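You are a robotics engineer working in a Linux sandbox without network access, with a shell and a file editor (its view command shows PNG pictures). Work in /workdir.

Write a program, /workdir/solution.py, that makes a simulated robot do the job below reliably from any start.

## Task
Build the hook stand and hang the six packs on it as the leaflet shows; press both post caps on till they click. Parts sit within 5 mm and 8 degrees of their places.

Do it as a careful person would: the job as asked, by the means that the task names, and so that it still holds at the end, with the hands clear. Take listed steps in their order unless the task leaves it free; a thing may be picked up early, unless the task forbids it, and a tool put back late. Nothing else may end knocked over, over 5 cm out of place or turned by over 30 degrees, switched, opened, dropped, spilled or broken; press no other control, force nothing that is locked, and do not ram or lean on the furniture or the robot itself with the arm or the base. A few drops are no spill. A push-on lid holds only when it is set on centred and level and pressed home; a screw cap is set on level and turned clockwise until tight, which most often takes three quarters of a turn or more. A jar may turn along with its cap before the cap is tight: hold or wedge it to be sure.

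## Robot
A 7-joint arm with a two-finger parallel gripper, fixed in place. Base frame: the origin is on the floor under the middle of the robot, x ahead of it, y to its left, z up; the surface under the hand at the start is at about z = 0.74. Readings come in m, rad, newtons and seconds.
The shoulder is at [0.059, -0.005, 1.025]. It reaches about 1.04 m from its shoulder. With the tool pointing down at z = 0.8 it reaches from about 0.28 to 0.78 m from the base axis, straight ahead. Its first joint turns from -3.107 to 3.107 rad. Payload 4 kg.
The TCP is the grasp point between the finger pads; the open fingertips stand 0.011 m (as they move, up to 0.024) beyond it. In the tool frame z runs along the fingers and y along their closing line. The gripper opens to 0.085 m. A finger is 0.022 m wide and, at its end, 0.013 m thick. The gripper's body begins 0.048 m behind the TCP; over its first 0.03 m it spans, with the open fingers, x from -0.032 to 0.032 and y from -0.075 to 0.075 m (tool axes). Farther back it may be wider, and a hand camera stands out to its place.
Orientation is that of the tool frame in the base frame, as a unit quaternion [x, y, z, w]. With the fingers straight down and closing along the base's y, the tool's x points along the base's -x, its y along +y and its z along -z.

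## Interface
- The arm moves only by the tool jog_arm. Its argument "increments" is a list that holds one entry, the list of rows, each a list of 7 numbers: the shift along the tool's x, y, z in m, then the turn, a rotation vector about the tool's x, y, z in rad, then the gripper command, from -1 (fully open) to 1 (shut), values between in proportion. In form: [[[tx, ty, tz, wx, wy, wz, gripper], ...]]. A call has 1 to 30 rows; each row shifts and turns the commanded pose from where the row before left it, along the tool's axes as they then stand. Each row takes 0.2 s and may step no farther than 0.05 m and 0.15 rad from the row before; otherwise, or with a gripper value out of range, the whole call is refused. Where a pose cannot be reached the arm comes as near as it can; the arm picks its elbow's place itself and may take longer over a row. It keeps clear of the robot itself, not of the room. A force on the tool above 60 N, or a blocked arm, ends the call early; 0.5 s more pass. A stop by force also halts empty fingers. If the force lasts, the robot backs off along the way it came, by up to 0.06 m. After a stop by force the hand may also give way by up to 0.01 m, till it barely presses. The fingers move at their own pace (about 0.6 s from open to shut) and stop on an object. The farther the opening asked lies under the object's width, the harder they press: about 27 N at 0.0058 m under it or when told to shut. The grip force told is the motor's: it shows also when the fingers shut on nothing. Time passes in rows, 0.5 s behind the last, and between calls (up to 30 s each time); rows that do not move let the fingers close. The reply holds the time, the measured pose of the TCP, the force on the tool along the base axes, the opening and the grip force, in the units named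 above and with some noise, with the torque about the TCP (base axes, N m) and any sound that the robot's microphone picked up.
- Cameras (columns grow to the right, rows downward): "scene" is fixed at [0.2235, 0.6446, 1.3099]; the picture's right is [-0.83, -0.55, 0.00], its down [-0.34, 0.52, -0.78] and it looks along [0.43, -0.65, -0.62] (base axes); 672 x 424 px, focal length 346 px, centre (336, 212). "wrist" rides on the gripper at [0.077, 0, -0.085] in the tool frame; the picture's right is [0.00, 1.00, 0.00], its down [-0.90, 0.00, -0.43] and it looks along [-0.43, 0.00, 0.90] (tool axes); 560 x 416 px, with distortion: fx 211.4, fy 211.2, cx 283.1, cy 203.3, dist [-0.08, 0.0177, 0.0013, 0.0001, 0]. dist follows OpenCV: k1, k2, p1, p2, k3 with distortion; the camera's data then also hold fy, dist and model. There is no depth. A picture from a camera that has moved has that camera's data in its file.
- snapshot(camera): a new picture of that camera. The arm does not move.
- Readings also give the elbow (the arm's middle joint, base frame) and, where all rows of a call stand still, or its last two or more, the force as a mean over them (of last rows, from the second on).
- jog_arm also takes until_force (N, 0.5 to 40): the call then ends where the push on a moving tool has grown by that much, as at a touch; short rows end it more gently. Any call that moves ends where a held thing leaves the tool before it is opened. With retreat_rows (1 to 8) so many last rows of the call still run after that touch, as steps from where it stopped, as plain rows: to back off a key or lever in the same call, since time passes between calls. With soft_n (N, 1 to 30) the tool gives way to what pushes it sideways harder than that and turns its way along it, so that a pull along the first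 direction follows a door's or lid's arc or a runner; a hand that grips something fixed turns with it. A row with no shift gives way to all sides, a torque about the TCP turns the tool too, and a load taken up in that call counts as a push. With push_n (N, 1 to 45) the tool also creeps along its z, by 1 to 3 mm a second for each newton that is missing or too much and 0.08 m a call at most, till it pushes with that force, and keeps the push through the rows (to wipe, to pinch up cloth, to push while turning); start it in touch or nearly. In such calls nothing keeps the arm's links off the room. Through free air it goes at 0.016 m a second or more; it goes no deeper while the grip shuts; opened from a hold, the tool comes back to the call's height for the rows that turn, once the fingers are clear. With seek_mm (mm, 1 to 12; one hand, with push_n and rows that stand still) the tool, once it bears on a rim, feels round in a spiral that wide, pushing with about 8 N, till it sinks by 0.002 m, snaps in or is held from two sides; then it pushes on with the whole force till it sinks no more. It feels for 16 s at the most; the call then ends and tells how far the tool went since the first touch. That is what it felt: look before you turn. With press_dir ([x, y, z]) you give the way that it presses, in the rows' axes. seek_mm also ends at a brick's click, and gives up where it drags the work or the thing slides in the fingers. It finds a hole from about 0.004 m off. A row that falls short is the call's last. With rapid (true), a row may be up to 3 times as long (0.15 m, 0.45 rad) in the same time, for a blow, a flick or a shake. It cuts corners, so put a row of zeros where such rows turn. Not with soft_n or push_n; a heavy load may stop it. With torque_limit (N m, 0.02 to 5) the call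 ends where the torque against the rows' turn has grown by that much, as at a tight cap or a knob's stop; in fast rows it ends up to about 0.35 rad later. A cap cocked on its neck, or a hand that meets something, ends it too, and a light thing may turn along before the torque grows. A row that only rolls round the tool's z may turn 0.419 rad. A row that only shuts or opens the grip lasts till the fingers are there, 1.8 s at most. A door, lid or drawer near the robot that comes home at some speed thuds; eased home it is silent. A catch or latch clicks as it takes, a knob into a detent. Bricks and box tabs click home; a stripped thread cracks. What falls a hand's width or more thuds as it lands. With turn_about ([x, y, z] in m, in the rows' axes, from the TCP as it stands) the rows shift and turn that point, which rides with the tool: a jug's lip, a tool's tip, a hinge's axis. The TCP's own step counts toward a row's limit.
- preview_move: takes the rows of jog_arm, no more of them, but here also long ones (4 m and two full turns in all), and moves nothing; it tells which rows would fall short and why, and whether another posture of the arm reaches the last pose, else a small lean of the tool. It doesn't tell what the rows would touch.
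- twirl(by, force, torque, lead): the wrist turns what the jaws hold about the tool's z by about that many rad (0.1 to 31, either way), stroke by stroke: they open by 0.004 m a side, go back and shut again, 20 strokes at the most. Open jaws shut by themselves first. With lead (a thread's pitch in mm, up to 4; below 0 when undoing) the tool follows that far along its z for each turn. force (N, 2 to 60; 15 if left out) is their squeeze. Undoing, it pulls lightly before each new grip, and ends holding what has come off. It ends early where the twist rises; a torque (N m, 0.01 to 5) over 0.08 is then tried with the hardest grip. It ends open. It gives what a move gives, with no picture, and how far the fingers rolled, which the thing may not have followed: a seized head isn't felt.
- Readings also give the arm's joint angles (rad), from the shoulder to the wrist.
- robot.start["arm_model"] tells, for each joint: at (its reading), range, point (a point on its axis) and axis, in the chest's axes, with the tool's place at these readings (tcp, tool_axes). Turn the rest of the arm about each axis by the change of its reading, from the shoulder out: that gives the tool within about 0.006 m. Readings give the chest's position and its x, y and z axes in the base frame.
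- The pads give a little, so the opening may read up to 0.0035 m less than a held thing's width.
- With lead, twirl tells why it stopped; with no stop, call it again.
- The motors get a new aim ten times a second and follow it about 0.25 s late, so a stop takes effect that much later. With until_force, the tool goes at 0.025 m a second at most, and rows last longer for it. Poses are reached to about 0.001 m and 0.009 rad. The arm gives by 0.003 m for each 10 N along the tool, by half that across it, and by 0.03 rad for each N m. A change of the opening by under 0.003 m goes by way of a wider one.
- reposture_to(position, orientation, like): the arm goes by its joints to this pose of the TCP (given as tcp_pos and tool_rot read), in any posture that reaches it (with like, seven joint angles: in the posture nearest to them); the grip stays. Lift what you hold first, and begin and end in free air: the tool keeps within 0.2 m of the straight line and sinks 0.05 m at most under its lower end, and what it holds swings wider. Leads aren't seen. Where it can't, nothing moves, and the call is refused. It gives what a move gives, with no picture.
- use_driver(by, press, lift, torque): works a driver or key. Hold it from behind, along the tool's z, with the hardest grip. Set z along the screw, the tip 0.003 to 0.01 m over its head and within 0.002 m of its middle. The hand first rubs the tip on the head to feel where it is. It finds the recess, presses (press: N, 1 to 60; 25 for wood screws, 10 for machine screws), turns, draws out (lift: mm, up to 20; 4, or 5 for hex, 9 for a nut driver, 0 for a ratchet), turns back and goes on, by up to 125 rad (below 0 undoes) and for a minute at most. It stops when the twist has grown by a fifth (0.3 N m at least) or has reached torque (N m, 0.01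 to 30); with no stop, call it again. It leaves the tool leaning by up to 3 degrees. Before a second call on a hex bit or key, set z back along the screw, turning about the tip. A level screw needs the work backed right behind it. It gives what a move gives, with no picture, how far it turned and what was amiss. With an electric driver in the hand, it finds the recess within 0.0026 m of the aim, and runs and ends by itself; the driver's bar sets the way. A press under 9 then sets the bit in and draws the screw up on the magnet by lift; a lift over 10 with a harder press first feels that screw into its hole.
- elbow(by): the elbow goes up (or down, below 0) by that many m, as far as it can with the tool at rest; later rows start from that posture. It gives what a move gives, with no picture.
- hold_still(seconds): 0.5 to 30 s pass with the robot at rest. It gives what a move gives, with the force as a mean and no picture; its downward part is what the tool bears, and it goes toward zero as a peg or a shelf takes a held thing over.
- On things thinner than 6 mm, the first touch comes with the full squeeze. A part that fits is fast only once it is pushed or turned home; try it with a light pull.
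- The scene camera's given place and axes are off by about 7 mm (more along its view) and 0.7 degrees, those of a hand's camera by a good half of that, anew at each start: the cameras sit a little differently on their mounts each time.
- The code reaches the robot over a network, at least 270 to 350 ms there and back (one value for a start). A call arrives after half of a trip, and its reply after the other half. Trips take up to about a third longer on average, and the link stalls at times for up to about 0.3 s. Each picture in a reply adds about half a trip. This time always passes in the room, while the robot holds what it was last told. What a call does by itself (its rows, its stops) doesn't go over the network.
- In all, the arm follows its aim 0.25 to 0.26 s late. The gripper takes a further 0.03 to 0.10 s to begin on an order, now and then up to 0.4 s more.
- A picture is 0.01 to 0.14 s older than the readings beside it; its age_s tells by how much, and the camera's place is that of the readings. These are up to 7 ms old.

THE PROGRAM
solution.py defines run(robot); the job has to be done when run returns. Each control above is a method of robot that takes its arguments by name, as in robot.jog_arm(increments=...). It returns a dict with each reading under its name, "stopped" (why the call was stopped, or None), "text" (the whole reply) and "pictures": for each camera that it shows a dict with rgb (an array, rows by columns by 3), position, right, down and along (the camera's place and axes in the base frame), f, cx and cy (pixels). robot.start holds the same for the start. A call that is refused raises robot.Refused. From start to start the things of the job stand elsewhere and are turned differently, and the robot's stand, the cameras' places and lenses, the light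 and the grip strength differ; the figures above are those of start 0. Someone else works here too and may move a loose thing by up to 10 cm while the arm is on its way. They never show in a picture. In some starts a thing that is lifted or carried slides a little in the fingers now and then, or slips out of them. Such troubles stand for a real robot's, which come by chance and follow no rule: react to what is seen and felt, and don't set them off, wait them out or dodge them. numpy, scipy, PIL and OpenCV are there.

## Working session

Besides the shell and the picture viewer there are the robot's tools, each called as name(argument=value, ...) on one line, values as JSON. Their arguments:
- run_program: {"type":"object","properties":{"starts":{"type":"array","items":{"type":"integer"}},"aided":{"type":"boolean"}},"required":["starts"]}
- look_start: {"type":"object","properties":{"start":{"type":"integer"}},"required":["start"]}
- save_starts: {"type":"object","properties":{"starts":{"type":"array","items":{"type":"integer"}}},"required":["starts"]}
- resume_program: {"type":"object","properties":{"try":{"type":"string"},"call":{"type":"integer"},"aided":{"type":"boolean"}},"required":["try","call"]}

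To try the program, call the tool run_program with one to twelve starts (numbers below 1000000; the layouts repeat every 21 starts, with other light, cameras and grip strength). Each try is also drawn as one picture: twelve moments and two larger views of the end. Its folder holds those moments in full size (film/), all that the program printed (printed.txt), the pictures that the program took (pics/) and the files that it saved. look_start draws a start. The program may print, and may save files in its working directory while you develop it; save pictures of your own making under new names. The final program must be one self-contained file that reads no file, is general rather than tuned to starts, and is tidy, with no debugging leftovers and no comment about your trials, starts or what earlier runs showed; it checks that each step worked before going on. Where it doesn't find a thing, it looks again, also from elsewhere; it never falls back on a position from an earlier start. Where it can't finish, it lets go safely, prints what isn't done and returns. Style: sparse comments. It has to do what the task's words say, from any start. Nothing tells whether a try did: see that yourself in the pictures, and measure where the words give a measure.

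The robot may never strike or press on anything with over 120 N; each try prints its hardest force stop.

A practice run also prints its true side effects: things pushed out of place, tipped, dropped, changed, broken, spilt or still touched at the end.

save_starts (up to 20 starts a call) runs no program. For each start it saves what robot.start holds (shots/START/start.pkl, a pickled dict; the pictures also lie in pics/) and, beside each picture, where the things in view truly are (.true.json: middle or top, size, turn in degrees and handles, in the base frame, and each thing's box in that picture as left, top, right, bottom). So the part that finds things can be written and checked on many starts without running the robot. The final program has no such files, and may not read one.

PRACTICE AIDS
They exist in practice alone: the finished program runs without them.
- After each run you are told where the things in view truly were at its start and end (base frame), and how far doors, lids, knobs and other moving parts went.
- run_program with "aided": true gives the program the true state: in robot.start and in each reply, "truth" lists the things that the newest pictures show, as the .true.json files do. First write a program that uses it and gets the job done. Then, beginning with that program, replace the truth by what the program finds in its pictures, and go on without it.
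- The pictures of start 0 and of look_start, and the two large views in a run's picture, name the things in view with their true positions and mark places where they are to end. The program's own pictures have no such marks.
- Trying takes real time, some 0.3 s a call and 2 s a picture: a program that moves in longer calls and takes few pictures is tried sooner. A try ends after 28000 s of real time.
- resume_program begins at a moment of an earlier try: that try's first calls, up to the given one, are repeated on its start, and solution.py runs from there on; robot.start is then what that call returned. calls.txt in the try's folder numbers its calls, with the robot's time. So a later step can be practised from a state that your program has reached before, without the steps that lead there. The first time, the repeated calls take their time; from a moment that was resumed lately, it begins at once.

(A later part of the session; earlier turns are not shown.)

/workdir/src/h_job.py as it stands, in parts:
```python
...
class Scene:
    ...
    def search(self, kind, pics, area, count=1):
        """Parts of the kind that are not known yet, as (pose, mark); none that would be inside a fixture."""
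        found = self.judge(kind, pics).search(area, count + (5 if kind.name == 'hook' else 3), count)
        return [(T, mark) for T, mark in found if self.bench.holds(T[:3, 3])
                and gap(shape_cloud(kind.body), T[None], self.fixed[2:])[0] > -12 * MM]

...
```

```bash
cd /workdir && sed -n 1,330p src/i_work.py
```

```text
# ---------------------------------------------------------------- handling parts

STEADY = {'hook': [rot(X, 0.07)] + tilted(Y, 90, -90), 'cap': tilted(X, 0, 90), 'post': tilted(X, 0, 90),
          'bar': tilted(X, 0, 90), 'sign': tilted(X, 0, 90)}
SITE = bulk(box(140, (28, 52), (0, 212)), box(105, (-62, 45), (78, 200)))
PACK_RESTS = tilted(X, 0, 90) + tilted(Y, 90)


def varied(grips, cost, count):
    """The cheapest few grips that differ in the way that the hand points."""
    chosen = []
    for g in np.argsort(cost)[:np.isfinite(cost).sum()]:
        if all(np.abs(grips.T[g, :3, :3] - grips.T[k, :3, :3]).max() > 0.2 for k in chosen):
            chosen.append(g)
    return np.array(chosen[:count], int)


def grounded(kind, T):
    """T with the part's middle over the origin and its lowest point at that level."""
    T = pose(R=T[:3, :3]) @ pose(-kind.body.centre)
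    return shifted(T, -Z * apply(T, kind.body.corners)[:, 2].min())


def turned_like(kind, T, like):
    middle = pose(kind.body.centre)
    return pose((T @ middle)[:3, 3], like[:3, :3]) @ inv(middle)


def barred(kind, T):
    """For each grip inf if the bench is in its way when the part rests as at T, else 0."""
    grips, poses = GRIPS[kind.name], grounded(kind, T) @ kind.some_twins
    room = [gap(hand_cloud(w), poses @ G, [(GROUND, np.eye(4))], 2 * MM).max() for G, w in zip(grips.T, grips.width)]
    return np.where(np.array(room) > 1.5 * MM, 0, np.inf)


def cheapest(cost, stances, q):
    best = cost.argmin(0), np.arange(cost.shape[1])
    return cost[best], stances[best], q[best]


def upward(T):
    return np.stack([lifted(T, 45), T], -3)


class Handling(Scene):
    """Picking up, carrying and setting down. A path is a list of poses that lead a part to where it rests."""

    def __init__(self, robot):
        super().__init__(robot)
        self.shaken = False

    def grip_costs(self, kind, path, things):
        """For each grip its least cost on the path, with the tool's pose in the part's frame and the angles for that."""
        grips, twins = GRIPS[kind.name], kind.twins[:, None]
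        cost, q = hold_costs(self.arm, path @ twins, grips.T, grips.width, things)
        return cheapest(cost, twins @ grips.T, q)

    def skew_costs(self, part, things):
        """Like grip_costs, for a hand that is turned or leant off the part's faces: shutting it then turns the part."""
        grips, twins = GRIPS[part.kind.name], part.kind.some_twins[:, None]
        tools = part.T @ twins @ grips.T
        pads = tools[..., :3, 3] + tools[..., :3, 2] * (finger_tip(grips.width)[:, None] - 6) * MM
        skews = tilted(Z, -30, -15, 15, 30) + tilted(unit(np.cross(part.centre, Z)), 10, 20)
        tools = np.concatenate([pose(pads) @ skew @ pose(-pads) @ tools for skew in skews])
        cost, q = hold_costs(self.arm, upward(np.eye(4))[None], tools.reshape(-1, 4, 4), np.tile(grips.width + 16, len(tools)),
                             things + [(part.kind.body, part.T)])
        return cheapest(cost.reshape(len(tools), -1) + 3, inv(part.T) @ tools, q.reshape(len(tools), -1, 7))

    def free_spots(self, part, count, shun):
        """Places on the bench with room round them, the handiest first."""
        grid = np.array([(x, y, 0) for x in range(-160, 330, 20) for y in range(-740, 250, 20)]) * MM
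        things = self.obstacles(part)[1:] + [(bulk(box(150, (-110, 75), 50)), self.stand)]
        spots, costs = [], []
        for floor in (0, 8 * MM):
            points = apply(self.tray, grid) + Z * floor
            room = np.min([shape.depth(apply(inv(T), points + Z * 2 * MM)).min(1) for shape, T in things
                           if not floor or shape not in (TRAY, BOARD)], 0)
            if floor:
                room = np.minimum(room, np.minimum(np.minimum(grid[:, 0] + 0.04, 0.125 - grid[:, 0]), 0.115 - np.abs(grid[:, 1])))
            for p, r in zip(points[room > 0.03], room[room > 0.03]):
                if shun is None or np.linalg.norm(p - shun) > 0.17:
                    spots.append(p)
                    costs.append(((np.hypot(*p[:2]) - 0.5) / 0.15) ** 2 - 40 * min(r, 0.085) + np.linalg.norm(p - part.centre))
        chosen = []
        for k in np.argsort(costs):
            if all(np.linalg.norm(spots[k] - p) > 0.07 for p in chosen):
                chosen.append(spots[k])
        return chosen[:count]

    def stopovers(self, part, shun=None):
        """For each way of resting, the poses in which the part can be set down, each with its twins."""
        kind = part.kind
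        for spots, rest in itertools.product(np.array_split(self.free_spots(part, 16, shun), 4), STEADY.get(kind.name, PACK_RESTS)):
            T = grounded(kind, rest)
            yaws = np.arange(0, 360 if rest[2, 2] < 0.5 else 360 / len(kind.twins), 30) * DEG
            poses = (pose(np.reshape(spots, (-1, 1, 3))) @ rot(Z, yaws) @ T).reshape(-1, 4, 4)
            clear = gap(shape_cloud(kind.body), lifted(poses, 7), self.obstacles(part), 10 * MM) > 4 * MM
            poses = poses[clear & (apply(inv(self.tray) @ poses, kind.body.corners)[:, :, 0].min(1, initial=1) > -0.195)]
            if len(poses):
                yield poses[:, None] @ kind.some_twins

    def stop_costs(self, stops, grips, widths, things):
        """The cost of each grip at each twin of each stopover."""
        cost = hold_costs(self.arm, upward(stops.reshape(-1, 4, 4)), grips, widths, things)[0]
        lying = np.arccos(np.clip(stops[..., 2, 2], -1, 1))
        return cost.reshape(*stops.shape[:2], len(grips)) + 0.6 * lying[..., None]

    def pick_costs(self, part, path, *gone):
        grips, things = GRIPS[part.kind.name], self.obstacles(part, *gone)
        cost, stance, q = self.grip_costs(part.kind, path, things)
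        if cost.min() > 4 and not part.slot:
            cost, stance, q = cheapest(*map(np.array, zip((cost, stance, q), self.skew_costs(part, things))))
        for g in part.failed:
            cost = cost + 2 * (np.abs(grips.T[:, :3, :3] - grips.T[g, :3, :3]).max((1, 2)) < 0.3)
        return cost + grips.cost, stance, q

    def plan(self, part, pick, place_cost, shun):
        """The cheapest way to bring the part on: its cost, the first grip, and a stopover or None.

        pick and place_cost are what each grip costs where the part is and where it is to go.
        """
        grips, things = GRIPS[part.kind.name], self.obstacles(part) + [(SITE, self.stand)]
        g = (pick + np.minimum(place_cost, 99)).argmin()
        cost, stop = pick[g] + place_cost[g] if shun is None else np.inf, None
        indirect = np.minimum(place_cost, 8 + barred(part.kind, np.eye(4))) if cost > 7 else None
        for tried, stops in enumerate(self.stopovers(part, shun) if cost > 7 else ()):
            if cost < (9 if tried < 3 else 20) and tried:
                break
            onward = (place_cost if stops[0, 0, 2, 2] > 0.5 else indirect) + grips.cost
            unusable = barred(part.kind, stops[0, 0])
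            down, up = varied(grips, pick + unusable, 6), varied(grips, onward + unusable, 10)
            if not len(down):
                continue
            first = self.stop_costs(stops, grips.T[down], grips.width[down], things) + pick[down]
            total, able = np.full(len(stops), 30.0), np.isfinite(first).any((1, 2))
            if len(up) and able.any():
                second = self.stop_costs(stops[able], grips.T[up], grips.width[up], things) + onward[up]
                total[able] = np.minimum(second.min((1, 2)), 30)
            total += 2 + first.min((1, 2))
            k = total.argmin()
            if total[k] < cost:
                twin, j = divmod(first[k].argmin(), len(down))
                cost, g, stop = total[k], down[j], stops[k, twin]
        return cost, g, stop

    def roomiest(self, openings, way):
        """The first of the openings that leaves the hand room on its way, else the one that leaves most."""
        return max(openings, key=lambda w: gap(hand_cloud(w), way, self.obstacles()[1:], 3.5 * MM).min())

    def pick(self, part, path, g, stance, q):
        """Takes hold of the part with grip g, the tool at stance in the part's frame, and runs the path backwards."""
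        arm, kind = self.arm, part.kind
        grip, width = GRIPS[kind.name].T[g], GRIPS[kind.name].width[g]
        way = np.array([part.T @ stance @ at(z=-back) for back in (0, 15, 30, BACK)])
        wide = self.roomiest(width + np.array((22, 16, 12, 8, 28)), way)
        arm.fingers(wide)
        arm.approach(way[-1], q)
        pic = arm.look()
        judge = self.judge(kind, part.pics + [pic], part)
        T = judge.trim(part.T, judge.pics)[0]
        here, mark = judge.fit(T, [pic])
        note('pick', kind.name, g, mark, np.array(kind.off(here, T)) * 1000, twist(inv(part.T) @ T) * 1000, part=(part, T))  #dbg
        if mark < 0.3 or kind.off(here, T)[0] > 5 * MM:
            raise Trouble('the part has moved')
        T = turned_like(kind, T, part.T) if part.slot else levelled(kind, kind.aligned(T, part.T))
        path, part.T, goal = T @ inv(part.T) @ path, T, T @ stance
        arm.line(goal @ at(z=15 - BACK))
        arm.line(goal, until_force=5, step=0.01)
        blocked = arm.stopped and apart(goal, arm.T)[0] > 3 * MM
        if not arm.stopped:
            arm.settle(goal)
        if not blocked:
            arm.fingers(0)
        note('grip', blocked, width, arm.opening, arm.reply['finger_force'], arm.force, twist(inv(goal) @ arm.T) * 1000)  #dbg
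        if blocked or not max(width - 4.5, 1) < arm.opening < width + 2.5:
            part.failed.append(g)
            arm.fingers(wide)
            arm.line(goal @ at(z=-BACK))
            raise Trouble('the fingers did not get hold of the part')
        self.held, arm.load = part, (kind.body, inv(grip @ untwist(twist(inv(goal) @ arm.T) * [1, 0, 1, 0, 1, 0])))
        self.vacate(part)
        if not arm.line(*(path[-2::-1] @ inv(T) @ arm.T), until_force=15, step=0.01):
            note('stuck', arm.stopped, arm.force)  #dbg
            arm.pause()
            part.failed.append(g)
            arm.line(goal, until_force=5, step=0.01)
            self.release()
            raise Trouble('the part is caught')

    def vacate(self, part):
        if part.slot:
            part.slot.part, part.slot.done, self.shaken = None, False, True
        part.slot = None

    def bring(self, path, twins):
        """Carries the held part to the start of the path; gives the twin of it that is to be run."""
        arm = self.arm
        paths, grip = path @ np.array(twins)[:, None], inv(arm.load[1])
        cost, q = hold_costs(arm, paths, grip[None], [round(arm.opening)], self.obstacles())
        k = cost[:, 0].argmin()
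        if not np.isfinite(cost[k, 0]):
            raise Trouble('the part cannot be put there as it is held')
        arm.approach(paths[k, 0] @ grip, q[k, 0])
        return twins[k]

    def check_hold(self, pic):
        """Sees whether the part has slid in the fingers, as it would along its weight."""
        kind, tool = self.held.kind, pic.tool
        T, down = tool @ self.arm.load[1], unit(tool[:3, 1] * tool[2, 1] - Z)
        tight, share = fit(kind.edges, T, [pic], (0.7, 0.2, 0.7, 0.3, 1, 0.3), tool)
        found = [(share + 0.06, tight)]
        for mm, shift, spin, reach, favour in [(0, 5, 8, 24, 0.0)] + [(mm, 2, 1.5, 8, 0.03) for mm in range(0, 25, 5)]:
            A, share = fit(kind.edges, shifted(T, down * mm * MM), [pic], (shift, 0.3, shift, 0.3, spin, 0.3), tool, reach=reach)
            if share > 0.4:
                found.append((share + favour, A))
        share, best = max(found, key=lambda f: f[0] - 15 * kind.off(f[1], T)[0])
        note('in hand', found[0][0], share, twist(inv(tool) @ best @ inv(self.arm.load[1])) * 1000, part=(self.held, best))  #dbg
        self.arm.load = (kind.body, inv(tool) @ best)

    def release(self):
        arm, part = self.arm, self.held
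        arm.ease()
        part.T, part.pics = arm.T @ arm.load[1], []
        wide = self.roomiest(arm.opening + np.array((10, 8, 6)), arm.T @ np.array([at(z=-back) for back in (0, 15, 30)]))
        arm.load = self.held = None
        arm.fingers(wide)
        arm.line(arm.T @ at(z=-25), until_force=8, step=0.01)
        arm.line(arm.T @ at(z=25 - BACK))

    def set_down(self, T):
        arm = self.arm
        self.bring(upward(T), [np.eye(4)])
        self.check_hold(arm.look())
        tool = T @ inv(arm.load[1])
        if arm.line(lifted(tool, 12), until_force=4):
            arm.line(lifted(tool, -10), until_force=2, step=0.002)
        note('set down', arm.stopped, twist(inv(T) @ arm.T @ arm.load[1]) * 1000)  #dbg
        self.release()

    def set_aside(self):
        """Sets the held part down at the best free place, if need be in a way in which it will tip over."""
        arm, part = self.arm, self.held
        part.T, part.doubts = arm.T @ arm.load[1], 3
        for stops in self.stopovers(part):
            cost = self.stop_costs(stops, inv(arm.load[1])[None], [round(arm.opening)], self.obstacles())
            if np.isfinite(cost.min()):
                return self.set_down(stops.reshape(-1, 4, 4)[cost.argmin()])
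        low = apply(part.T, part.kind.body.corners)[:, 2].min()
        poses = np.array([pose(spot + Z * (0.06 - low)) @ rot(Z, yaw) @ pose(-part.centre * [1, 1, 0]) @ arm.T
                          for spot in self.free_spots(part, 4, None) for yaw in np.arange(8) * np.pi / 4])
        k, q = arm.choose(poses, np.arange(len(poses)) // 8 * 0.3)
        if k is not None:
            arm.travel(q)
        self.let_down()

    def let_down(self):
        self.arm.line(lifted(self.arm.T, -400), until_force=2, step=0.005)
        self.release()

    def empty_hand(self):
        """After trouble: leaves the hand empty. Gives the part that fell from it, if one did."""
        arm = self.arm
        for put in (self.set_aside, self.set_aside, self.let_down):
            with contextlib.suppress(Trouble):
                arm.pause()
                if arm.load:
                    put()
            if not arm.load:
                break
        fallen, self.held, arm.load = self.held, None, None
        if fallen:
            fallen.T, fallen.last = None, arm.T[:3, 3]
        return fallen


# ---------------------------------------------------------------- the job

class Slot:
    """A place on the stand: the kind of part, where it ends in the stand's frame, and how far above it sets off."""

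    def __init__(self, step, name, x, y, z, rise=0):
        self.step, self.kind, self.goal, self.rise = step, KINDS[name], at(x, y, z), rise
        self.hangs, self.clips, self.column = not rise, name in ('hook', 'sign'), x
        self.part, self.done = None, False


COLUMNS = (('blue', -80), ('orange', 0), ('green', 80))
CLIPPED = dict(loose=(1.5, 1, 1, 1, 1, 2), pivot=Z * CLIP_DEPTH * MM)
DROOP = at(z=CLIP_DEPTH) @ rot(X, 0.045) @ at(z=-CLIP_DEPTH)
SLIDE = 15 * MM
PATIENCE = 40


def leaflet_steps():
    return ([Slot('a post', 'post', x, POST_Y, POST_Z, 68) for x in (-POST_X, POST_X)]
            + [Slot('the notched bar', 'bar', 0, POST_Y, BAR_Z, 56)]
            + [Slot('a post cap', 'cap', x, POST_Y, CAP_Z, 25) for x in (-POST_X, POST_X)]
            + [Slot('a hook', 'hook', x, POST_Y, CLIP_Z, 40) for _, x in COLUMNS]
            + [Slot(f'the {row} {colour} pack', colour, x, y, PACK_Z)
               for row, y in (('rear', 9), ('front', -25)) for colour, x in COLUMNS]
            + [Slot('the header sign', 'sign', 0, POST_Y, CLIP_Z, 42)])


class Job(Handling):
    def __init__(self, robot):
        super().__init__(robot)
        self.slots = leaflet_steps()

    def hook_of(self, slot):
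        return next(s.part for s in self.slots if s.kind.name == 'hook' and s.column == slot.column)

    def later(self, slot):
        return [s.part for s in self.slots[self.slots.index(slot) + 1:] if s.part]

    def in_front(self, slot):
        """The packs that have to be off before the slot can be filled or emptied."""
        return [part for part in self.later(slot) if part.slot.hangs and part.slot.column == slot.column]

    def way_in(self, slot):
        if not slot.hangs:
            return self.top @ slot.goal @ np.array([at(z=slot.rise), at()])
        root, bend, tip, rest = apply(self.hook_of(slot).T, np.r_[ROD, [(0, slot.goal[1, 3] / MM - POST_Y, ROD[0, 2])]] * MM)
        R = axes_from(Z, np.cross(root - bend, Z))
        holes = [tip - R[:, 1] * 35 * MM, tip - R[:, 1] * 3 * MM, bend + Z * MM, rest, rest - Z * (HOLE_RADIUS - ROD_RADIUS - 1) * MM]
        return np.array([pose(hole, R) @ at(z=-HOLE_Z) for hole in holes])

    def way_out(self, part):
        """The path by which a part came to where it is."""
```

```bash
cd /workdir && sed -n 331,620p src/i_work.py
```

```text
        if not part.slot:
            return upward(part.T)
        if not part.slot.hangs:
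            return np.array([lifted(part.T, part.slot.rise), part.T])
        return np.array([*(part.kind.aligned(T, part.T) for T in self.way_in(part.slot)[:3]), lifted(part.T, 4), part.T])

    def blocker(self, cost, point, suspects):
        """One of the fewest suspects whose going brings cost(*gone) down; those on the stand go only if they must."""
        far = {part: np.linalg.norm(part.centre - point) - part.kind.body.radius for part in suspects if not part.lost
               and (not part.slot or part.slot.hangs or part.slot.clips)}
        gone = sorted([part for part in sorted(far, key=far.get)[:9] if far[part] < 0.17],
                      key=lambda part: (self.slots.index(part.slot) if part.slot else 99, -far[part]))
        least = cost(*gone)
        for part in list(gone) if np.isfinite(least) else ():
            others = [other for other in gone if other is not part]
            now = cost(*others)
            if now < (30 if part.slot else max(least + 3, 7)):
                gone, least = others, now if part.slot else least
        return gone[-1] if gone and np.isfinite(least) else None

    def take(self, part, place_cost, shun=None, depth=0):
        """Picks the part up, or else moves what is in its way; says whether it is now held as place_cost wishes."""
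        path = self.way_out(part)
        pick, stance, q = self.pick_costs(part, path)
        if pick.min() > 9 and depth < 2:
            other = self.blocker(lambda *gone: self.pick_costs(part, path, *gone)[0].min(), part.centre,
                                 self.loose() + self.later(part.slot) if part.slot else [p for p in self.parts if p is not part])
            note('blocked', part.kind.name, pick.min(), other and other.kind.name)  #dbg
            if other:
                self.move(other, part.centre, depth + 1)
                return False
        if not np.isfinite(pick.min()):
            raise Trouble('there is no room for the hand')
        cost, g, stop = self.plan(part, pick, place_cost, shun)
        note('plan', part.kind.name, cost, g, stop is not None, np.isfinite(place_cost).sum(), place_cost.min())  #dbg
        self.pick(part, path, g, stance[g], q[g])
        if stop is not None:
            self.set_down(stop)
        elif not np.isfinite(cost):
            self.set_aside()
        return self.held is not None

    def move(self, part, point, depth=0):
        """Takes a step towards having the part stand free, away from the point."""
        if part.slot:
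            part = ([part] + self.in_front(part.slot))[-1]
        else:
            self.locate(part)
            self.check_neighbours(part)
        note('move', part.kind.name, bool(part.slot))  #dbg
        self.take(part, np.zeros(len(GRIPS[part.kind.name].T)), point, depth)

    def fetch(self, slot):
        """Takes a step towards having a part for the slot in hand; says whether it is, and held so that it can go in."""
        def place_costs(*gone):
            return self.grip_costs(kind, way_in, self.obstacles(*gone))[0]

        def effort(part):
            if part.lost:
                return 60
            pick = self.pick_costs(part, upward(part.T))[0]
            return min((pick + place_cost).min(), pick.min() + 8, 50)

        kind, way_in = slot.kind, self.way_in(slot)
        choice, place_cost = [part for part in self.loose() if part.kind is kind], place_costs()
        part = min(choice, key=effort) if len(choice) > 1 else choice[0]
        self.locate(part)
        self.check_neighbours(part)
        place_cost, point = place_costs(part), apply(way_in[-1], kind.body.centre)
        other = next((other for other in self.loose(part) if not other.lost
                      and gap(shape_cloud(kind.body), way_in, [(other.kind.body, other.T)]).min() < 8 * MM), None)
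        if not other and place_cost.min() > 7:
            other = self.blocker(lambda *gone: place_costs(part, *gone).min(), point, self.loose(part) + self.later(slot))
        if other:
            self.move(other, point)
            return False
        if not np.isfinite(place_cost.min()):
            raise Trouble('the hand cannot get to its place')
        return self.take(part, place_cost)

    def push_in(self, slot, tools):
        """Pushes the held part down into its slot; says whether it got to the bottom, as far as touch can tell."""
        def push(aside):
            arm.line(shifted(tools[-1], along * aside + down * SLIDE), until_force=22 if cap else 10, step=0.004)
            note('in', aside * 1000, bool(arm.stopped), twist(inv(tools[-1]) @ arm.T) * 1000, arm.force, arm.clicked)  #dbg
            return short()

        def probe(aside):
            arm.line(*[shifted(tools[-1], along * x - down * (max(depths.values()) + 7 * MM))
                       for x in ((arm.aim[:3, 3] - tools[-1, :3, 3]) @ along, aside)], until_force=10, step=0.005)
            return push(aside)

        def short():
            return (tools[-1, :3, 3] - arm.T[:3, 3]) @ down

        arm, cap, along, down = self.arm, slot.kind.name == 'cap', self.top[:3, 0], -self.top[:3, 2]
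        arm.clicked = False
        depths = {0: push(0)}
        if cap and arm.clicked:
            return True
        if depths[0] < -SLIDE / 2:
            return False
        if slot.clips and 3 * MM < depths[0] < SLIDE:
            # Either it stands on a tooth of the bar or it has slid in the fingers.
            for aside in np.array((4, -4, 8, -8)) * MM:
                depths[aside] = probe(aside)
                if depths[aside] < depths[0] - 3 * MM:
                    return True
            return probe(0) < max(depths.values()) - 2 * MM
        if short() > 3 * MM:
            arm.jog(np.zeros((3, 6)), push_n=14, seek_mm=5, press_dir=(down @ arm.T[:3, :3]).tolist())
            note('seek', arm.stopped, short() * 1000, arm.force, arm.clicked)  #dbg
        return cap and arm.clicked or short() < {'cap': 6 * MM, 'post': 2 * SLIDE}.get(slot.kind.name, SLIDE)

    def thread(self, tools):
        """Runs the held pack along its hook; says whether it got to its place."""
        arm = self.arm
        before = between(tools[0], tools[1], 4)[2]
        if arm.line(before, until_force=3):
            arm.settle(before, [0 * X, apply(arm.load[1], Z * HOLE_Z * MM)])
        arm.line(*tools[1:], until_force=3, step=0.005)
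        note('thread', bool(arm.stopped), (arm.T[:3, 3] - tools[-1, :3, 3]) @ self.stand[:3, :3] * 1000, arm.force)  #dbg
        return np.linalg.norm(arm.T[:2, 3] - tools[-1, :2, 3]) < 2 * MM

    def seat(self, slot):
        arm, sure = self.arm, False
        for _ in range(3):
            twin = self.bring(self.way_in(slot), slot.kind.twins)
            pic = arm.look()
            self.check_hold(pic)
            if not sure and not self.check_stand([pic]):
                sure = True
                continue
            tools = self.way_in(slot) @ twin @ inv(arm.load[1])
            arm.line(tools[0], until_force=5)
            if not slot.hangs:
                arm.settle(tools[0], [0 * X, arm.load[1][:3, 3]])
            if self.thread(tools) if slot.hangs else self.push_in(slot, tools):
                slot.part, self.held.slot = self.held, slot
                return self.release()
            arm.pause()
            behind = [T for T in tools[-2::-1] if not slot.hangs or (T[:3, 3] - arm.T[:3, 3]) @ self.stand[:3, 1] < 0]
            arm.line(*behind or [tools[0]], until_force=15, step=0.01)
            sure = False
        raise Trouble('the part does not go in')

    def press(self, slot):
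        """Presses a cap home with the shut fingertips."""
        arm, grip = self.arm, at(z=20 + finger_tip(0)) @ rot(X, np.pi)
        paths = upward(self.top @ slot.goal) @ np.array(ROUND)[:, None]
        cost, q = hold_costs(arm, paths, grip[None], [0], self.obstacles(slot.part))
        k = cost[:, 0].argmin()
        if not np.isfinite(cost[k, 0]):
            raise Trouble('the cap is out of reach')
        arm.fingers(0)
        arm.approach(paths[k, 0] @ grip, q[k, 0])
        arm.line(lifted(paths[k, 1], -10) @ grip, until_force=5, step=0.004)
        if arm.stopped:
            arm.jog(np.zeros((8, 6)), push_n=32)
        note('press', arm.stopped, (arm.T[2, 3] - (paths[k, 1] @ grip)[2, 3]) * 1000, arm.force, arm.clicked)  #dbg
        arm.line(paths[k, 0] @ grip)

    def sight(self, slot, pics, *starts):
        """Where the pictures show a slot's part, its mark, and whether it sits well."""
        kind = slot.kind
        goal = self.way_in(slot)[-1] @ (DROOP if kind.name == 'hook' else at(z=-1) if slot.hangs else at())
        judge = self.judge(kind, pics, slot.part)
        T, mark = max([judge.trim(goal, pics, **(CLIPPED if slot.clips else {}))] + [judge.trim(T, pics) for T in starts],
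                      key=lambda f: f[1])
        far, angle = kind.off(T, goal)
        note('sight', kind.name, mark, far * 1000, angle / DEG, twist(inv(goal) @ kind.aligned(T, goal)) * 1000, part=(slot.part, T))  #dbg
        good = mark > 0.2 and far < 3.8 * MM and angle < 5.5 * DEG
        if slot.hangs and angle < 25 * DEG:
            T = turned_like(kind, T, goal)
        return goal if good and kind.name != 'hook' else T, mark, good

    def verify(self, slot, pics):
        """Sees whether a part sits in its slot, from more sides if need be; one that is not there at all is lost."""
        part = slot.part
        for again in (False, True):
            if again:
                pics = pics + self.portraits(part, 2, 0.8, pics)
                self.check_stand(pics)
            self.follow_lean(pics)
            if slot.hangs:
                hook = self.hook_of(slot)
                T, mark, good = self.sight(hook.slot, pics)
                hook.T = T if good else hook.T
            T, mark, slot.done = self.sight(slot, pics, *[part.T] * again)
            if slot.done:
                break
        part.T, part.pics = T, pics
        if mark < 0.2:
            for other in self.in_front(slot) * (slot.kind.name == 'hook') + [part]:
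                self.vacate(other)
                other.T, other.last = None, other.centre

    def fill(self, slot):
        """Takes the next step towards having the slot filled."""
        note('---', slot.step)  #dbg
        if slot.part or self.in_front(slot):
            return self.move(slot.part or self.in_front(slot)[-1], self.stand[:3, 3])
        if not self.fetch(slot):
            return
        self.seat(slot)
        cap = slot.kind.name == 'cap'
        for _ in range(2):
            if cap and not self.arm.clicked:
                self.press(slot)
        clicked, pics = self.arm.clicked, self.portraits(slot.part, 2, 0.7)
        self.verify(slot, pics)
        if cap and slot.part:
            slot.done = clicked
        for other in self.slots:
            if other.hangs and other.done and other is not slot and abs(other.column - slot.column) < 100:
                _, mark, good = self.sight(other, pics)
                self.shaken |= mark > 0.35 and not good
        self.shaken |= all(s.done for s in self.slots)

    def review(self):
        """Looks over all that hangs on the bar."""
        note('review')  #dbg
        for slot in self.slots:
            if slot.clips and slot.part:
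                pics = self.portraits(slot.part, 2, 0.7)
                for part in [slot.part] + self.in_front(slot):
                    if part.slot:
                        self.verify(part.slot, pics)
        self.shaken = False

    def endangered(self, part):
        """Whether a loose part is where the stand will be, or could hardly be gripped once that is up."""
        if np.linalg.norm(part.centre - self.stand[:3, 3]) > 0.33:
            return False
        free, built = (self.grip_costs(part.kind, upward(part.T), self.fixed + [(BASE, self.stand)] + site)[0].min()
                       for site in ([], [(SITE, self.stand)]))
        note('site', part.kind.name, free, built)  #dbg
        return built > free + 2.5 or gap(shape_cloud(part.kind.body), part.T[None], [(SITE, self.stand)])[0] < 10 * MM

    def advance(self):
        """Does the next thing that needs doing."""
        if self.shaken:
            return self.review()
        for part in self.loose():
            if part.doubts and not part.lost:
                part.doubts = part.doubts - 1 if self.endangered(part) else 0
                if part.doubts:
                    return self.move(part, self.stand[:3, 3])
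        self.fill(next(slot for slot in self.slots if not slot.done))

    def build(self):
        most, patience, reason = 0, PATIENCE, 'the work gets no further'
        while self.shaken or not all(slot.done for slot in self.slots):
            if patience < 0:
                raise Trouble(reason)
            try:
                self.advance()
            except Trouble as trouble:
                note('TROUBLE', trouble, self.arm.stopped)  #dbg
                patience, reason, self.shaken, fallen = patience - 3, str(trouble), True, self.empty_hand()
                if fallen:
                    with contextlib.suppress(Trouble):
                        self.locate(fallen)
            done = sum(slot.done for slot in self.slots)
            most, patience = (done, PATIENCE) if done > most else (most, patience - 1)

    def withdraw(self):
        """Lets go of what is held and takes the hand up, clear of everything."""
        self.empty_hand()
        if self.stand is not None:
            self.arm.view(self.stand[:3, 3], 0.48)


def run(robot):
    job = Job(robot)
    try:
        job.survey()
        job.build()
    except Trouble as trouble:
        print(f'Stopped: {trouble}. Not done:', ', '.join(slot.step for slot in job.slots if not slot.done))
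    try:
        job.withdraw()
    except Trouble as trouble:
        print(f'The hand could not be taken clear: {trouble}.')
```

```bash
cd /workdir && cat tmp/dev.py && cat tmp/harness.py && cat tmp/ed.py && cat tmp/lr.sh && cat tmp/t52.py
```

```text
import sys,glob,pickle,json,time,os
import numpy as np,cv2
for f in sorted(glob.glob('/workdir/src/*.py')): exec(compile(open(f).read(),f,'exec'))
BASE_LOOKS=[(BASE,'dark'),(STRIP,'yellow')]
def tpose(t,shape):
    R=rot(Z,t['yaw']*DEG); return pose(t['centre'])@R@pose(-shape.centre)
def load(run):
    d=pickle.load(open(glob.glob(f'/workdir/runs/{run}/data.pkl')[0],'rb'))
    L=Lens(); P=[Picture(x['pic'],L,x['opening']*1000) for x in d['data']]
    ms=np.array([twist(inv(MOUNT)@inv(x['tool'])@p.given) for x,p in zip(d['data'],P)]); L.mount=MOUNT@untwist(ms.mean(0)); L.ms=ms
    return d,L,P
def draw(im,pic,shape,T,s=1,col=(255,0,255),colour=None,off=(0,0)):
    pts,sl,o,st=edge_matches(shape,colour,T,pic,2)
    for (u,v),q in zip((pic.pixels(pts)+.5-off)*s-.5,st): cv2.circle(im,(int(u*16),int(v*16)),12,col if q>.1 else (0,255,255),-1,16,4)
def wire(im,pic,solids,T,s=1,col=(255,0,255),off=(0,0)):
    for so in solids:
        for a,b,n,m in so.edges:
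            if n@m>0.9: continue
            uv=(pic.pixels(apply(T,np.linspace(a,b,8)))+.5-off)*s-.5; uv=uv[(np.abs(uv)<4000).all(1)]
            if len(uv)>1: cv2.polylines(im,[(uv*16).astype(np.int32)],False,col,1,16,4)
def big(pic,s): return cv2.resize(pic.raw,None,fx=s,fy=s,interpolation=cv2.INTER_CUBIC)
def crop(pic,items,size=400,pad=1.3,wires=False,gamma=1):
    sh,T=items[0][:2]; uv=pic.pixels(apply(T,sh.corners)); uv=uv[(np.abs(uv)<2000).all(1)]
    if not len(uv): return np.zeros((size,size,3),np.uint8)
    c=(uv.min(0)+uv.max(0))/2; w=min(max(np.ptp(uv,axis=0).max()*pad,30),560); s=size/w; off=c-w/2
    im=cv2.warpAffine(pic.raw,np.array([[s,0,(.5-off[0])*s-.5],[0,s,(.5-off[1])*s-.5]]),(size,size),flags=cv2.INTER_CUBIC)
    if gamma!=1: im=(255*(im/255.)**gamma).astype(np.uint8)
    for it in items:
        if wires or not hasattr(it[0],'edge'): wire(im,pic,it[0].solids,it[1],s,off=off)
        else: draw(im,pic,it[0],it[1],s,colour=it[2] if len(it)>2 else None,off=off)
    return im
def tile(ims,n,f='/workdir/tmp/a.png'):
    h=max(i.shape[0] for i in ims); w=max(i.shape[1] for i in ims); M=np.zeros((-(-len(ims)//n)*h,n*w,3),np.uint8)
    for k,i in enumerate(ims): M[k//n*h:k//n*h+i.shape[0],k%n*w:k%n*w+i.shape[1]]=i
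    cv2.imwrite(f,M[:,:,::-1])
def fpic(f,L=None,op=85):
    j=json.load(open(f.replace('.png','.json'))); j['rgb']=cv2.imread(f)[:,:,::-1]; return Picture(j,L or Lens(),op)
np.set_printoptions(suppress=True,precision=3,linewidth=170)
RUNS=(0,1,2,3,5,7,10,14,15,17,18,20)
def things(d):
    th={}
    for tl in [d['truth']]+[x['truth'] for x in d['data']]:
        for t in tl:
            for k in th:
                if k[0]==t['name'] and np.linalg.norm(np.array(k[1])-t['centre'])<0.006: break
            else: th[t['name'],tuple(t['centre'])]=t
    return list(th.values())
COL={'rim block pack':'blue','drain powder pack':'orange','camphor tablet pack':'green'}
def prep(n,cal=True):
    d,L,P=load(f'007_start{n}'); th=things(d)
    B=[tpose(t,BASE) for t in th if 'base' in t['name']][0]
    balance(L,P,Area(dict(pickle.load(open(f'/workdir/tmp/found{n}.pkl','rb')))['tray'],(-0.2, 0.18), (-0.76, -0.12)).points(3))
    f=f'/workdir/tmp/fix{n}.pkl'
    if cal:
        if not os.path.exists(f):
            B,=calibrate(L,[(BASE_LOOKS,B)],[p for p in P if np.linalg.norm(p.T[:3,3]-B[:3,3])<.56]); pickle.dump((L.fix,B),open(f,'wb'))
        L.fix,B=pickle.load(open(f,'rb'))
    return d,L,P,th,B
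NAME={'base':'hook stand base','post':'stand post','bar':'notched bar','cap':'post cap','hook':'display hook','sign':'header sign',**{v:k for k,v in COL.items()}}
def err(kind,T,th):
    c=apply(T,kind.body.centre); ts=[t for t in th if t['name']==NAME[kind.name]]
    if not ts: return '?'
    t=min(ts,key=lambda t:np.linalg.norm(c-t['centre'])); e=(c-t['centre'])*1000
    if np.linalg.norm(e)>40: return 'FALSE'+str((c*1000).round().astype(int))
    return f"{e[0]:.0f},{e[1]:.0f},{e[2]:.0f} t{np.arccos(np.clip(T[2,2],-1,1))/DEG:.0f}/{t['tilt']:.0f}"
def zoom(p,c,mm,size,img=None):
    uv=p.pixels(np.array([c]))[0]; w=211*mm*MM/np.linalg.norm(p.T[:3,3]-c); s=size/w; off=uv-w/2
    img=np.clip(p.raw*p.lens.gain,0,255).astype(np.uint8) if img is None else img
    return cv2.warpAffine(img,np.array([[s,0,(.5-off[0])*s-.5],[0,s,(.5-off[1])*s-.5]]),(size,size),flags=cv2.INTER_CUBIC),s,off
note=lambda *a,**k:None
class Rec:
    def __init__(s,run):
        s.d=pickle.loads(b''.join(open(f,'rb').read() for f in sorted(glob.glob(f'/workdir/runs/{run}/rec*.p[ak]*')))); s.calls,s.events=s.d['calls'],s.d['events']
        s.snaps=[k+1 for k,c in enumerate(s.calls) if c[0]=='snapshot']; s.L=Lens(); s.cache={}
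        e=s.events[-1]; s.L.fix,s.L.gain=e['fix'],e['gain']
    def pic(s,k):
        if k not in s.cache:
            r=s.calls[k-1][2]; p=dict(list(r['pictures'].values())[0]); p['rgb']=cv2.imdecode(p['rgb'],1)
            s.cache[k]=Picture(p,s.L,s.calls[k-2][2].get('opening',.085)*1000); s.cache[k].truth=r.get('truth'); s.cache[k].k=k
        return s.cache[k]
    def before(s,call,n): return [s.pic(k) for k in s.snaps if k<=call][-n:]
    def ev(s,what,name=None): return [e for e in s.events if e['what']==what and (name is None or e['part'] and e['part'][0]==name)]
    def th(s,pics=None): return things(dict(truth=[],data=[dict(truth=p.truth or []) for p in pics or [s.pic(k) for k in s.snaps[:16]]]))
def col(p): return np.clip(p.raw*p.lens.gain,0,255).astype(np.uint8)
def restore(R,e):
    class F: start=R.d['start']; Refused=RuntimeError
    j=Job(F); j.arm.lens=R.L; R.L.fix,R.L.gain=e['fix'],e['gain']
    j.top=e.get("top",e["stand"]); j.stand,j.tray,j.board,j.leaflet=e['stand'],e['tray'],e['board'],e['leaflet']; j.set_fixtures()
    for name,T,s,h,*l in e['parts']:
        p=Part(KINDS[name],T,last=l[0] if l else None); j.parts.append(p)
        if s is not None: p.slot=j.slots[s]; p.slot.part=p; p.slot.done=True
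        if h: j.held=p; j.arm.load=e['load'] if e['load'] is None else (p.kind.body,e['load'])
    j.arm.T,j.arm.q=e['T'],np.array(e['q']); j.arm.opening=[c[2]['opening'] for c in R.calls[:e['call']] if 'opening' in c[2]][-1]*1000
    return j
def calls(R,a,b,F=np.eye(4)):
    for k in range(a,b+1):
        n,kw,r=R.calls[k-1]
        if 'tcp_pos' not in r: print(k,n,r.get('refused','')); continue
        T=inv(F)@pose(r['tcp_pos'],Rotation.from_quat(r['tool_rot']).as_matrix())
        print(k,n[:6],len(kw['increments'][0]) if 'increments' in kw else '',{a:b for a,b in kw.items() if a not in('increments','position','orientation','like','press_dir','seconds')} or '',f"{r['time_s']:.0f}s",(T[:3,3]*1000).round(1),'z',T[:3,2].round(2),'x',T[:3,0].round(2),'F',r['contact_force'],'op',round(r['opening']*1000,1),(r['stopped'] or '')[:40],r.get('heard') or '')
def tr(R,k,name):
    return [(np.round(np.array(t['centre'])*1000).tolist(),t['tilt'],t['yaw']) for t in R.calls[k-1][2].get('truth') or [] if t['name']==NAME[name]]


import pickle, time, traceback
_LOG, _CALLS, _EVENTS, _run = None, [], [], run
NAME={'base':'hook stand base','post':'stand post','bar':'notched bar','cap':'post cap','hook':'display hook','sign':'header sign','blue':'rim block pack','orange':'drain powder pack','green':'camphor tablet pack'}
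def _fmt(v):
    if isinstance(v,np.ndarray): return '['+' '.join(f'{x:.1f}' if np.abs(v).max()>1.5 else f'{x:.3f}' for x in v.ravel())+']'
    if isinstance(v,(float,np.floating)): return f'{v:.2f}'
    return str(v).replace('\n',' | ')
def note(*a,part=None,dump=None):
    extra=''; last=_CALLS[-1][2] if _CALLS else {}
    if part is not None and last.get('truth') is not None:
        c=apply(part[1],part[0].kind.body.centre); ts=[t for t in last['truth'] if t['name']==NAME[part[0].kind.name]]
        if ts:
            t=min(ts,key=lambda t:np.linalg.norm(c-t['centre'])); e=(c-t['centre'])*1000
            extra=f" <err {e[0]:.1f},{e[1]:.1f},{e[2]:.1f} t{np.arccos(np.clip(part[1][2,2],-1,1))/DEG:.0f}/{t['tilt']:.0f}>"
    j=_JOB[0] if _JOB else None
    if j is not None:
        _EVENTS.append(dict(what=a[0],call=len(_CALLS),fix=j.arm.lens.fix,gain=j.arm.lens.gain,stand=j.stand,top=j.top,tray=j.tray,board=j.board,leaflet=j.leaflet,
            parts=[(p.kind.name,p.T,j.slots.index(p.slot) if p.slot else None,p is j.held,p.last) for p in j.parts],load=j.arm.load and j.arm.load[1],T=j.arm.T.copy(),q=j.arm.q,
            part=part and (part[0].kind.name,part[1],j.parts.index(part[0]) if part[0] in j.parts else None)))
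    if _LOG: print(len(_CALLS),f"{_now():.0f}s",f'c{time.process_time():.0f}',f'w{(time.time()-_T0)/60:.0f}',*map(_fmt,a),extra,file=_LOG,flush=True)
_JOB=[]; _T0=time.time(); _LIMIT=75
_init=Job.__init__
def _init2(self,robot): _init(self,robot); _JOB[:]=[self]
Job.__init__=_init2
class _Rec:
    def __init__(s,r): s.r,s.start,s.Refused=r,r.start,r.Refused
    def __getattr__(s,name):
        def call(**k):
            if time.time()-_T0>_LIMIT*60: raise RuntimeError('wall clock')
            try: out=getattr(s.r,name)(**k)
            except s.Refused as e:
                _CALLS.append((name,k,dict(refused=str(e),time_s=_CALLS[-1][2].get('time_s',0) if _CALLS else 0))); raise
            keep=dict(out); keep['pictures']={c:{**p,'rgb':cv2.imencode('.png',np.ascontiguousarray(p['rgb']))[1]} for c,p in (out.get('pictures') or {}).items()}
            _CALLS.append((name,k,keep))
            if out.get('heard') and 'snap' not in str(out['heard']) or out.get('stopped') and 'as much as was asked' not in out['stopped']: note('!!',name,out.get('heard'),out.get('stopped'))
            return out
        return call
def run(robot):
    global _LOG
    _LOG=open('log.txt','w')
    try: _run(_Rec(robot))
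    except Exception: traceback.print_exc(file=_LOG); print(traceback.format_exc()[-200:])
    finally:
        note('end'); _LOG.flush()
        b=pickle.dumps(dict(start=dict(robot.start),calls=_CALLS,events=_EVENTS))
        for k in range(0,len(b),30000000): open(f'rec{k//30000000}.part','wb').write(b[k:k+30000000])
def _now(): return max([c[2].get('time_s',0) for c in _CALLS[-3:]]+[0])
def sub(p,a,b):
    p='/workdir/src/'+p+'.py' if '/' not in p else p
    s=open(p).read(); assert s.count(a)==1,(p,a,s.count(a)); open(p,'w').write(s.replace(a,b))
#!/bin/bash
# lr.sh run a b [width]
awk -v a=$2 -v b=$3 '($1+0>=a && $1+0<=b) || ($1+0==0 && p) {print; p=1; next} {p=0}' /workdir/runs/$1/log.txt | sed 's/stopped in row \([0-9]*\): the force on the tool changed[^[]*/STOP\1 /; s/ c[0-9]* w[0-9]*//; s/\(\.[0-9]\)[0-9][0-9]\([] ]\)/\1\2/g' | cut -c1-${4:-150}
import sys,re,glob
for f in sorted(glob.glob(f'runs/{sys.argv[1]}_*/log.txt')):
    print('==',f.split('/')[1]); step=''
    for l in open(f):
        l=re.sub(r' c\d+ w\d+','',l.strip())
        if ' --- ' in l: step=l.split('--- ')[1]
        if len(sys.argv)>2 and sys.argv[2] in step: break
        m=re.search(r'<err (.*?),(.*?),(.*?) t(\d+)/(\d+)',l)
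        big=m and (sum(float(x)**2 for x in m.groups()[:3])>3.5**2 or abs(int(m[4])-int(m[5]))>7)
        if 'TROUBLE' in l or '!!' in l or 'Error' in l or 'no view' in l or ' seek ' in l or 'anew' in l or 'blocked' in l or ' move ' in l or big and ('in hand' in l or ' pick ' in l or ' sight ' in l): print(' ',step[-10:],'|',re.sub(r'stopped in row','ROW',l)[:140])
```

```bash
cd /workdir && cat tmp/t50.py tmp/t56.py tmp/t58.py; ls runs | tail -14; du -sh runs; df -h /workdir | tail -1
```

```text
exec(open('tmp/dev.py').read())
def note(*a,**k): print('   ',*[np.round(x,2) if isinstance(x,(float,np.ndarray)) else x for x in a])
R=Rec('012_start112')
e=[e for e in R.events if e['call']<=606][-1]
j=restore(R,e)
slot=next(s for s in j.slots if not s.done); print(slot.step)
for p in j.loose(): print(p.kind.name,(apply(inv(j.tray),p.centre)*1000).round(),round(p.T[2,2],2))
class Stop(Exception): pass
def pick(part,path,g,stance,q): print('PICK',part.kind.name,g,(apply(inv(j.tray),part.centre)*1000).round()); raise Stop
j.pick=pick; j.locate=lambda p:None; j.check_neighbours=lambda p:None
t=time.time()
try: j.fetch(slot)
except Stop: pass
print(time.time()-t)
exec(open('tmp/dev.py').read())
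R=Rec('015_start108')
e=[e for e in R.events if e['call']<=409][-1]; j=restore(R,e)
part=[p for p in j.parts if p.lost][0]; print(apply(inv(j.tray),part.last)*1000, [k for k in R.snaps if 382<k<410])
c=np.array((0.339,0.751,0.759))
for n in (2,4):
    P=[R.pic(k) for k in R.snaps if 382<k<410][:n]
    place=np.r_[part.last[:2],TABLE]; A=Area(pose(place), (-0.22, 0.22), (-0.22, 0.22))
    J=j.judge(KINDS['hook'],P)
    for pt in J.spots(A,6):
        T,m=J.near(pt); print(n,(apply(inv(j.tray),pt)*1000).round(),round(m,2),(apply(inv(j.tray)@T,HOOK.centre)*1000).round(),round(T[2,2],2),gap(shape_cloud(HOOK),T[None],j.fixed[2:])*1000)
    T,m=J.near(np.r_[c[:2],TABLE]); print('true',m,(apply(T,HOOK.centre)-c)*1000,gap(shape_cloud(HOOK),T[None],j.fixed[2:])*1000)
tile([col(p) for p in P[:3]]+[np.dstack([(np.clip(J.image(p,'chrome'),-1,1)*127+128).astype(np.uint8)]*3) for p in P[:3]],3)
exec(open('tmp/dev.py').read())
R=Rec('015_start111')
for e in R.ev('inspect','cap'):
    j=restore(R,e); part=j.parts[e['part'][2]]; P=R.before(e['call'],2); J=j.judge(part.kind,P,part); T=e['part'][1]; c=apply(T,CAP.centre)
    out=[]
    for rest in tilted(X,0,180):
        A=pose(np.r_[c[:2],TABLE])@grounded(part.kind,rest); A,m=J.trim(A,P); out+=[round(m,2),round(J.cover(A[None],P)[0],2),round(A[2,2],2),'|']
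    print(e['call'],round(T[2,2],2),round(J.trim(T,P)[1],2),round(J.cover(T[None],P)[0],2),'||',*out,[t[1] for t in tr(R,e['call'],'cap')])
R=Rec('015_start113')
for e in R.ev('inspect','post'):
    if e['part'][1][2,2]>0.9: continue
    j=restore(R,e); part=j.parts[e['part'][2]]; P=R.before(e['call'],2); J=j.judge(part.kind,P,part); T=e['part'][1]; c=apply(T,POST.centre)
    t=min(tr(R,e['call'],'post'),key=lambda t:np.linalg.norm(t[0]-c*1000)); print(e['call'],'true slide',((t[0]-c*1000)@T[:3,2]).round())
    for flip in (np.eye(4),pose(POST.centre)@rot(X,np.pi)@pose(-POST.centre)):
        t0=time.time(); r=[]
        for s in range(-60,61,6):
            A,sh=J.fit(T@at(z=s)@flip,P); r.append(f"{(apply(A,POST.centre)-c)@T[:3,2]*1000:.0f}:{sh*100:.0f}/{J.cover(A[None],P)[0]*100:.0f}")
        print('  ',*r,round(time.time()-t0,1))
014_start124
014_start125
015_start107
015_start108
015_start111
015_start112
015_start113
015_start114
015_start116
015_start117
015_start118
015_start120
015_start124
015_start125
1.7G	runs
/dev/vda        252G  3.2G   78G   4% /
```

```bash
cd /workdir && python3 - <<'E'
import glob,re,collections
D=collections.defaultdict(list)
for f in sorted(glob.glob('runs/01[45]_*/log.txt')):
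    kind=None;w=None
    for l in open(f):
        m=re.search(r' pick (\w+) (\d+) ',l)
        if m: kind=m[1]
        m=re.search(r' grip (\w+) ([\d.]+) ([\d.]+)',l)
        if m: w=float(m[2]); D['op',kind if kind not in('blue','green','orange') else 'pack',w].append(float(m[3]))
        m=re.search(r' in hand ([\d.]+) ([\d.]+)',l)
        if m: D['sh',kind if kind not in('blue','green','orange') else 'pack',w].append(float(m[2]))
import numpy as np
for k in sorted(D): v=np.sort(D[k]); print(k,len(v),v[:6].round(2),np.median(v),v[-3:].round(2))
E
```

```text
('op', 'bar', 6.0) 22 [5.7 5.8 5.8 5.9 5.9 5.9] 6.05 [6.3 6.3 6.3]
('op', 'cap', 22.0) 99 [ 0.  20.4 21.  21.  21.  21. ] 21.8 [22.4 22.6 23.1]
('op', 'hook', 12.8) 40 [ 0.1 12.2 12.3 12.4 12.4 12.4] 12.7 [13.  13.1 14.4]
('op', 'hook', 19.0) 4 [19.3 19.4 19.5 20.4] 19.45 [19.4 19.5 20.4]
('op', 'pack', 20.0) 2 [19.8 20. ] 19.9 [19.8 20. ]
('op', 'pack', 50.0) 61 [48.7 48.8 49.  49.  49.  49. ] 49.4 [51.8 51.9 52.7]
('op', 'post', 16.0) 50 [15.4 15.4 15.5 15.5 15.5 15.5] 15.8 [16.2 16.2 16.2]
('op', 'sign', 4.0) 9 [3.8 3.8 3.8 3.9 4.  4. ] 4.0 [4.  4.1 4.3]
('sh', 'bar', 6.0) 21 [0.52 0.56 0.58 0.61 0.63 0.63] 0.71 [0.8  0.87 0.88]
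('sh', 'cap', 22.0) 290 [0.11 0.17 0.17 0.17 0.18 0.18] 0.8 [0.99 1.01 1.02]
('sh', 'hook', 12.8) 36 [0.44 0.45 0.48 0.53 0.54 0.55] 0.66 [0.75 0.78 0.88]
('sh', 'hook', 19.0) 7 [0.09 0.21 0.23 0.24 0.52 0.57] 0.24 [0.52 0.57 0.7 ]
('sh', 'pack', 20.0) 2 [0.8  0.98] 0.89 [0.8  0.98]
('sh', 'pack', 50.0) 59 [0.48 0.49 0.5  0.52 0.53 0.54] 0.65 [0.81 0.85 0.85]
('sh', 'post', 16.0) 52 [0.55 0.55 0.55 0.56 0.59 0.64] 0.82 [0.97 0.98 0.99]
('sh', 'sign', 4.0) 9 [0.79 0.8  0.81 0.89 0.91 0.92] 0.91 [0.94 0.95 0.99]
```

```bash
cd /workdir && python3 - <<'E'
import glob,re,collections
import numpy as np
D=collections.defaultdict(list)
for f in sorted(glob.glob('runs/01[45]_*/log.txt')):
    for l in open(f):
        m=re.search(r' inspect (\w+) ([\d. ]+)(<err (.*?),(.*?),(.*?) t(\d+)/(\d+))?',l)
        if m:
            k=m[1] if m[1] not in('blue','green','orange') else 'pack'
            e=np.linalg.norm([float(x) for x in m.groups()[3:6]]) if m[3] else 999
            D['insp',k,e<6].append(max(map(float,m[2].split())))
        m=re.search(r' pick (\w+) \d+ ([\d.]+) .*?(<err (.*?),(.*?),(.*?) t(\d+)/(\d+)|$)',l)
        if m:
            k=m[1] if m[1] not in('blue','green','orange') else 'pack'
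            e=np.linalg.norm([float(x) for x in m.groups()[3:6]]) if m[3] else 999
            D['pick',k,e<6].append(float(m[2]))
for k in sorted(D): v=np.sort(D[k]); print(k,len(v),v[:8].round(2),np.median(v).round(2),v[-4:].round(2))
E
```

```text
('insp', 'bar', np.True_) 23 [0.8  0.8  0.87 0.88 0.88 0.89 0.9  0.9 ] 0.91 [0.92 0.93 0.93 0.93]
('insp', 'cap', np.False_) 7 [0.   0.   0.   0.   0.07 0.12 0.12] 0.0 [0.   0.07 0.12 0.12]
('insp', 'cap', np.True_) 107 [0.15 0.2  0.26 0.26 0.35 0.43 0.43 0.44] 0.68 [0.96 0.97 0.97 0.98]
('insp', 'hook', np.False_) 141 [0. 0. 0. 0. 0. 0. 0. 0.] 0.04 [0.36 0.48 0.49 0.49]
('insp', 'hook', np.True_) 61 [0.41 0.44 0.46 0.47 0.47 0.47 0.48 0.49] 0.54 [0.65 0.66 0.68 0.7 ]
('insp', 'pack', np.False_) 1 [0.08] 0.08 [0.08]
('insp', 'pack', np.True_) 69 [0.44 0.46 0.48 0.48 0.48 0.49 0.49 0.5 ] 0.68 [0.85 0.86 0.87 0.93]
('insp', 'post', np.False_) 4 [0.32 0.4  0.44 0.45] 0.42 [0.32 0.4  0.44 0.45]
('insp', 'post', np.True_) 51 [0.34 0.37 0.37 0.38 0.4  0.42 0.42 0.42] 0.48 [0.52 0.53 0.56 0.58]
('insp', 'sign', np.True_) 13 [0.78 0.8  0.81 0.82 0.82 0.82 0.83 0.84] 0.83 [0.84 0.84 0.85 0.85]
('pick', 'bar', np.True_) 22 [0.47 0.6  0.61 0.61 0.62 0.62 0.63 0.63] 0.66 [0.85 0.86 0.95 0.97]
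('pick', 'cap', np.False_) 1 [0.] 0.0 [0.]
('pick', 'cap', np.True_) 99 [0.34 0.34 0.36 0.39 0.4  0.42 0.43 0.51] 0.73 [0.9  0.9  0.96 0.97]
('pick', 'hook', np.False_) 1 [0.26] 0.26 [0.26]
('pick', 'hook', np.True_) 44 [0.41 0.46 0.52 0.53 0.55 0.55 0.56 0.56] 0.62 [0.75 0.76 0.77 0.79]
('pick', 'pack', np.True_) 63 [0.46 0.48 0.48 0.5  0.52 0.54 0.54 0.56] 0.72 [0.84 0.84 0.87 0.97]
('pick', 'post', np.False_) 2 [0.42 0.46] 0.44 [0.42 0.46]
('pick', 'post', np.True_) 48 [0.43 0.58 0.58 0.6  0.6  0.6  0.61 0.62] 0.66 [0.75 0.75 0.76 0.77]
('pick', 'sign', np.True_) 9 [0.88 0.95 0.95 0.98 0.99 0.99 0.99 0.99] 0.99 [0.99 0.99 0.99 0.99]
```

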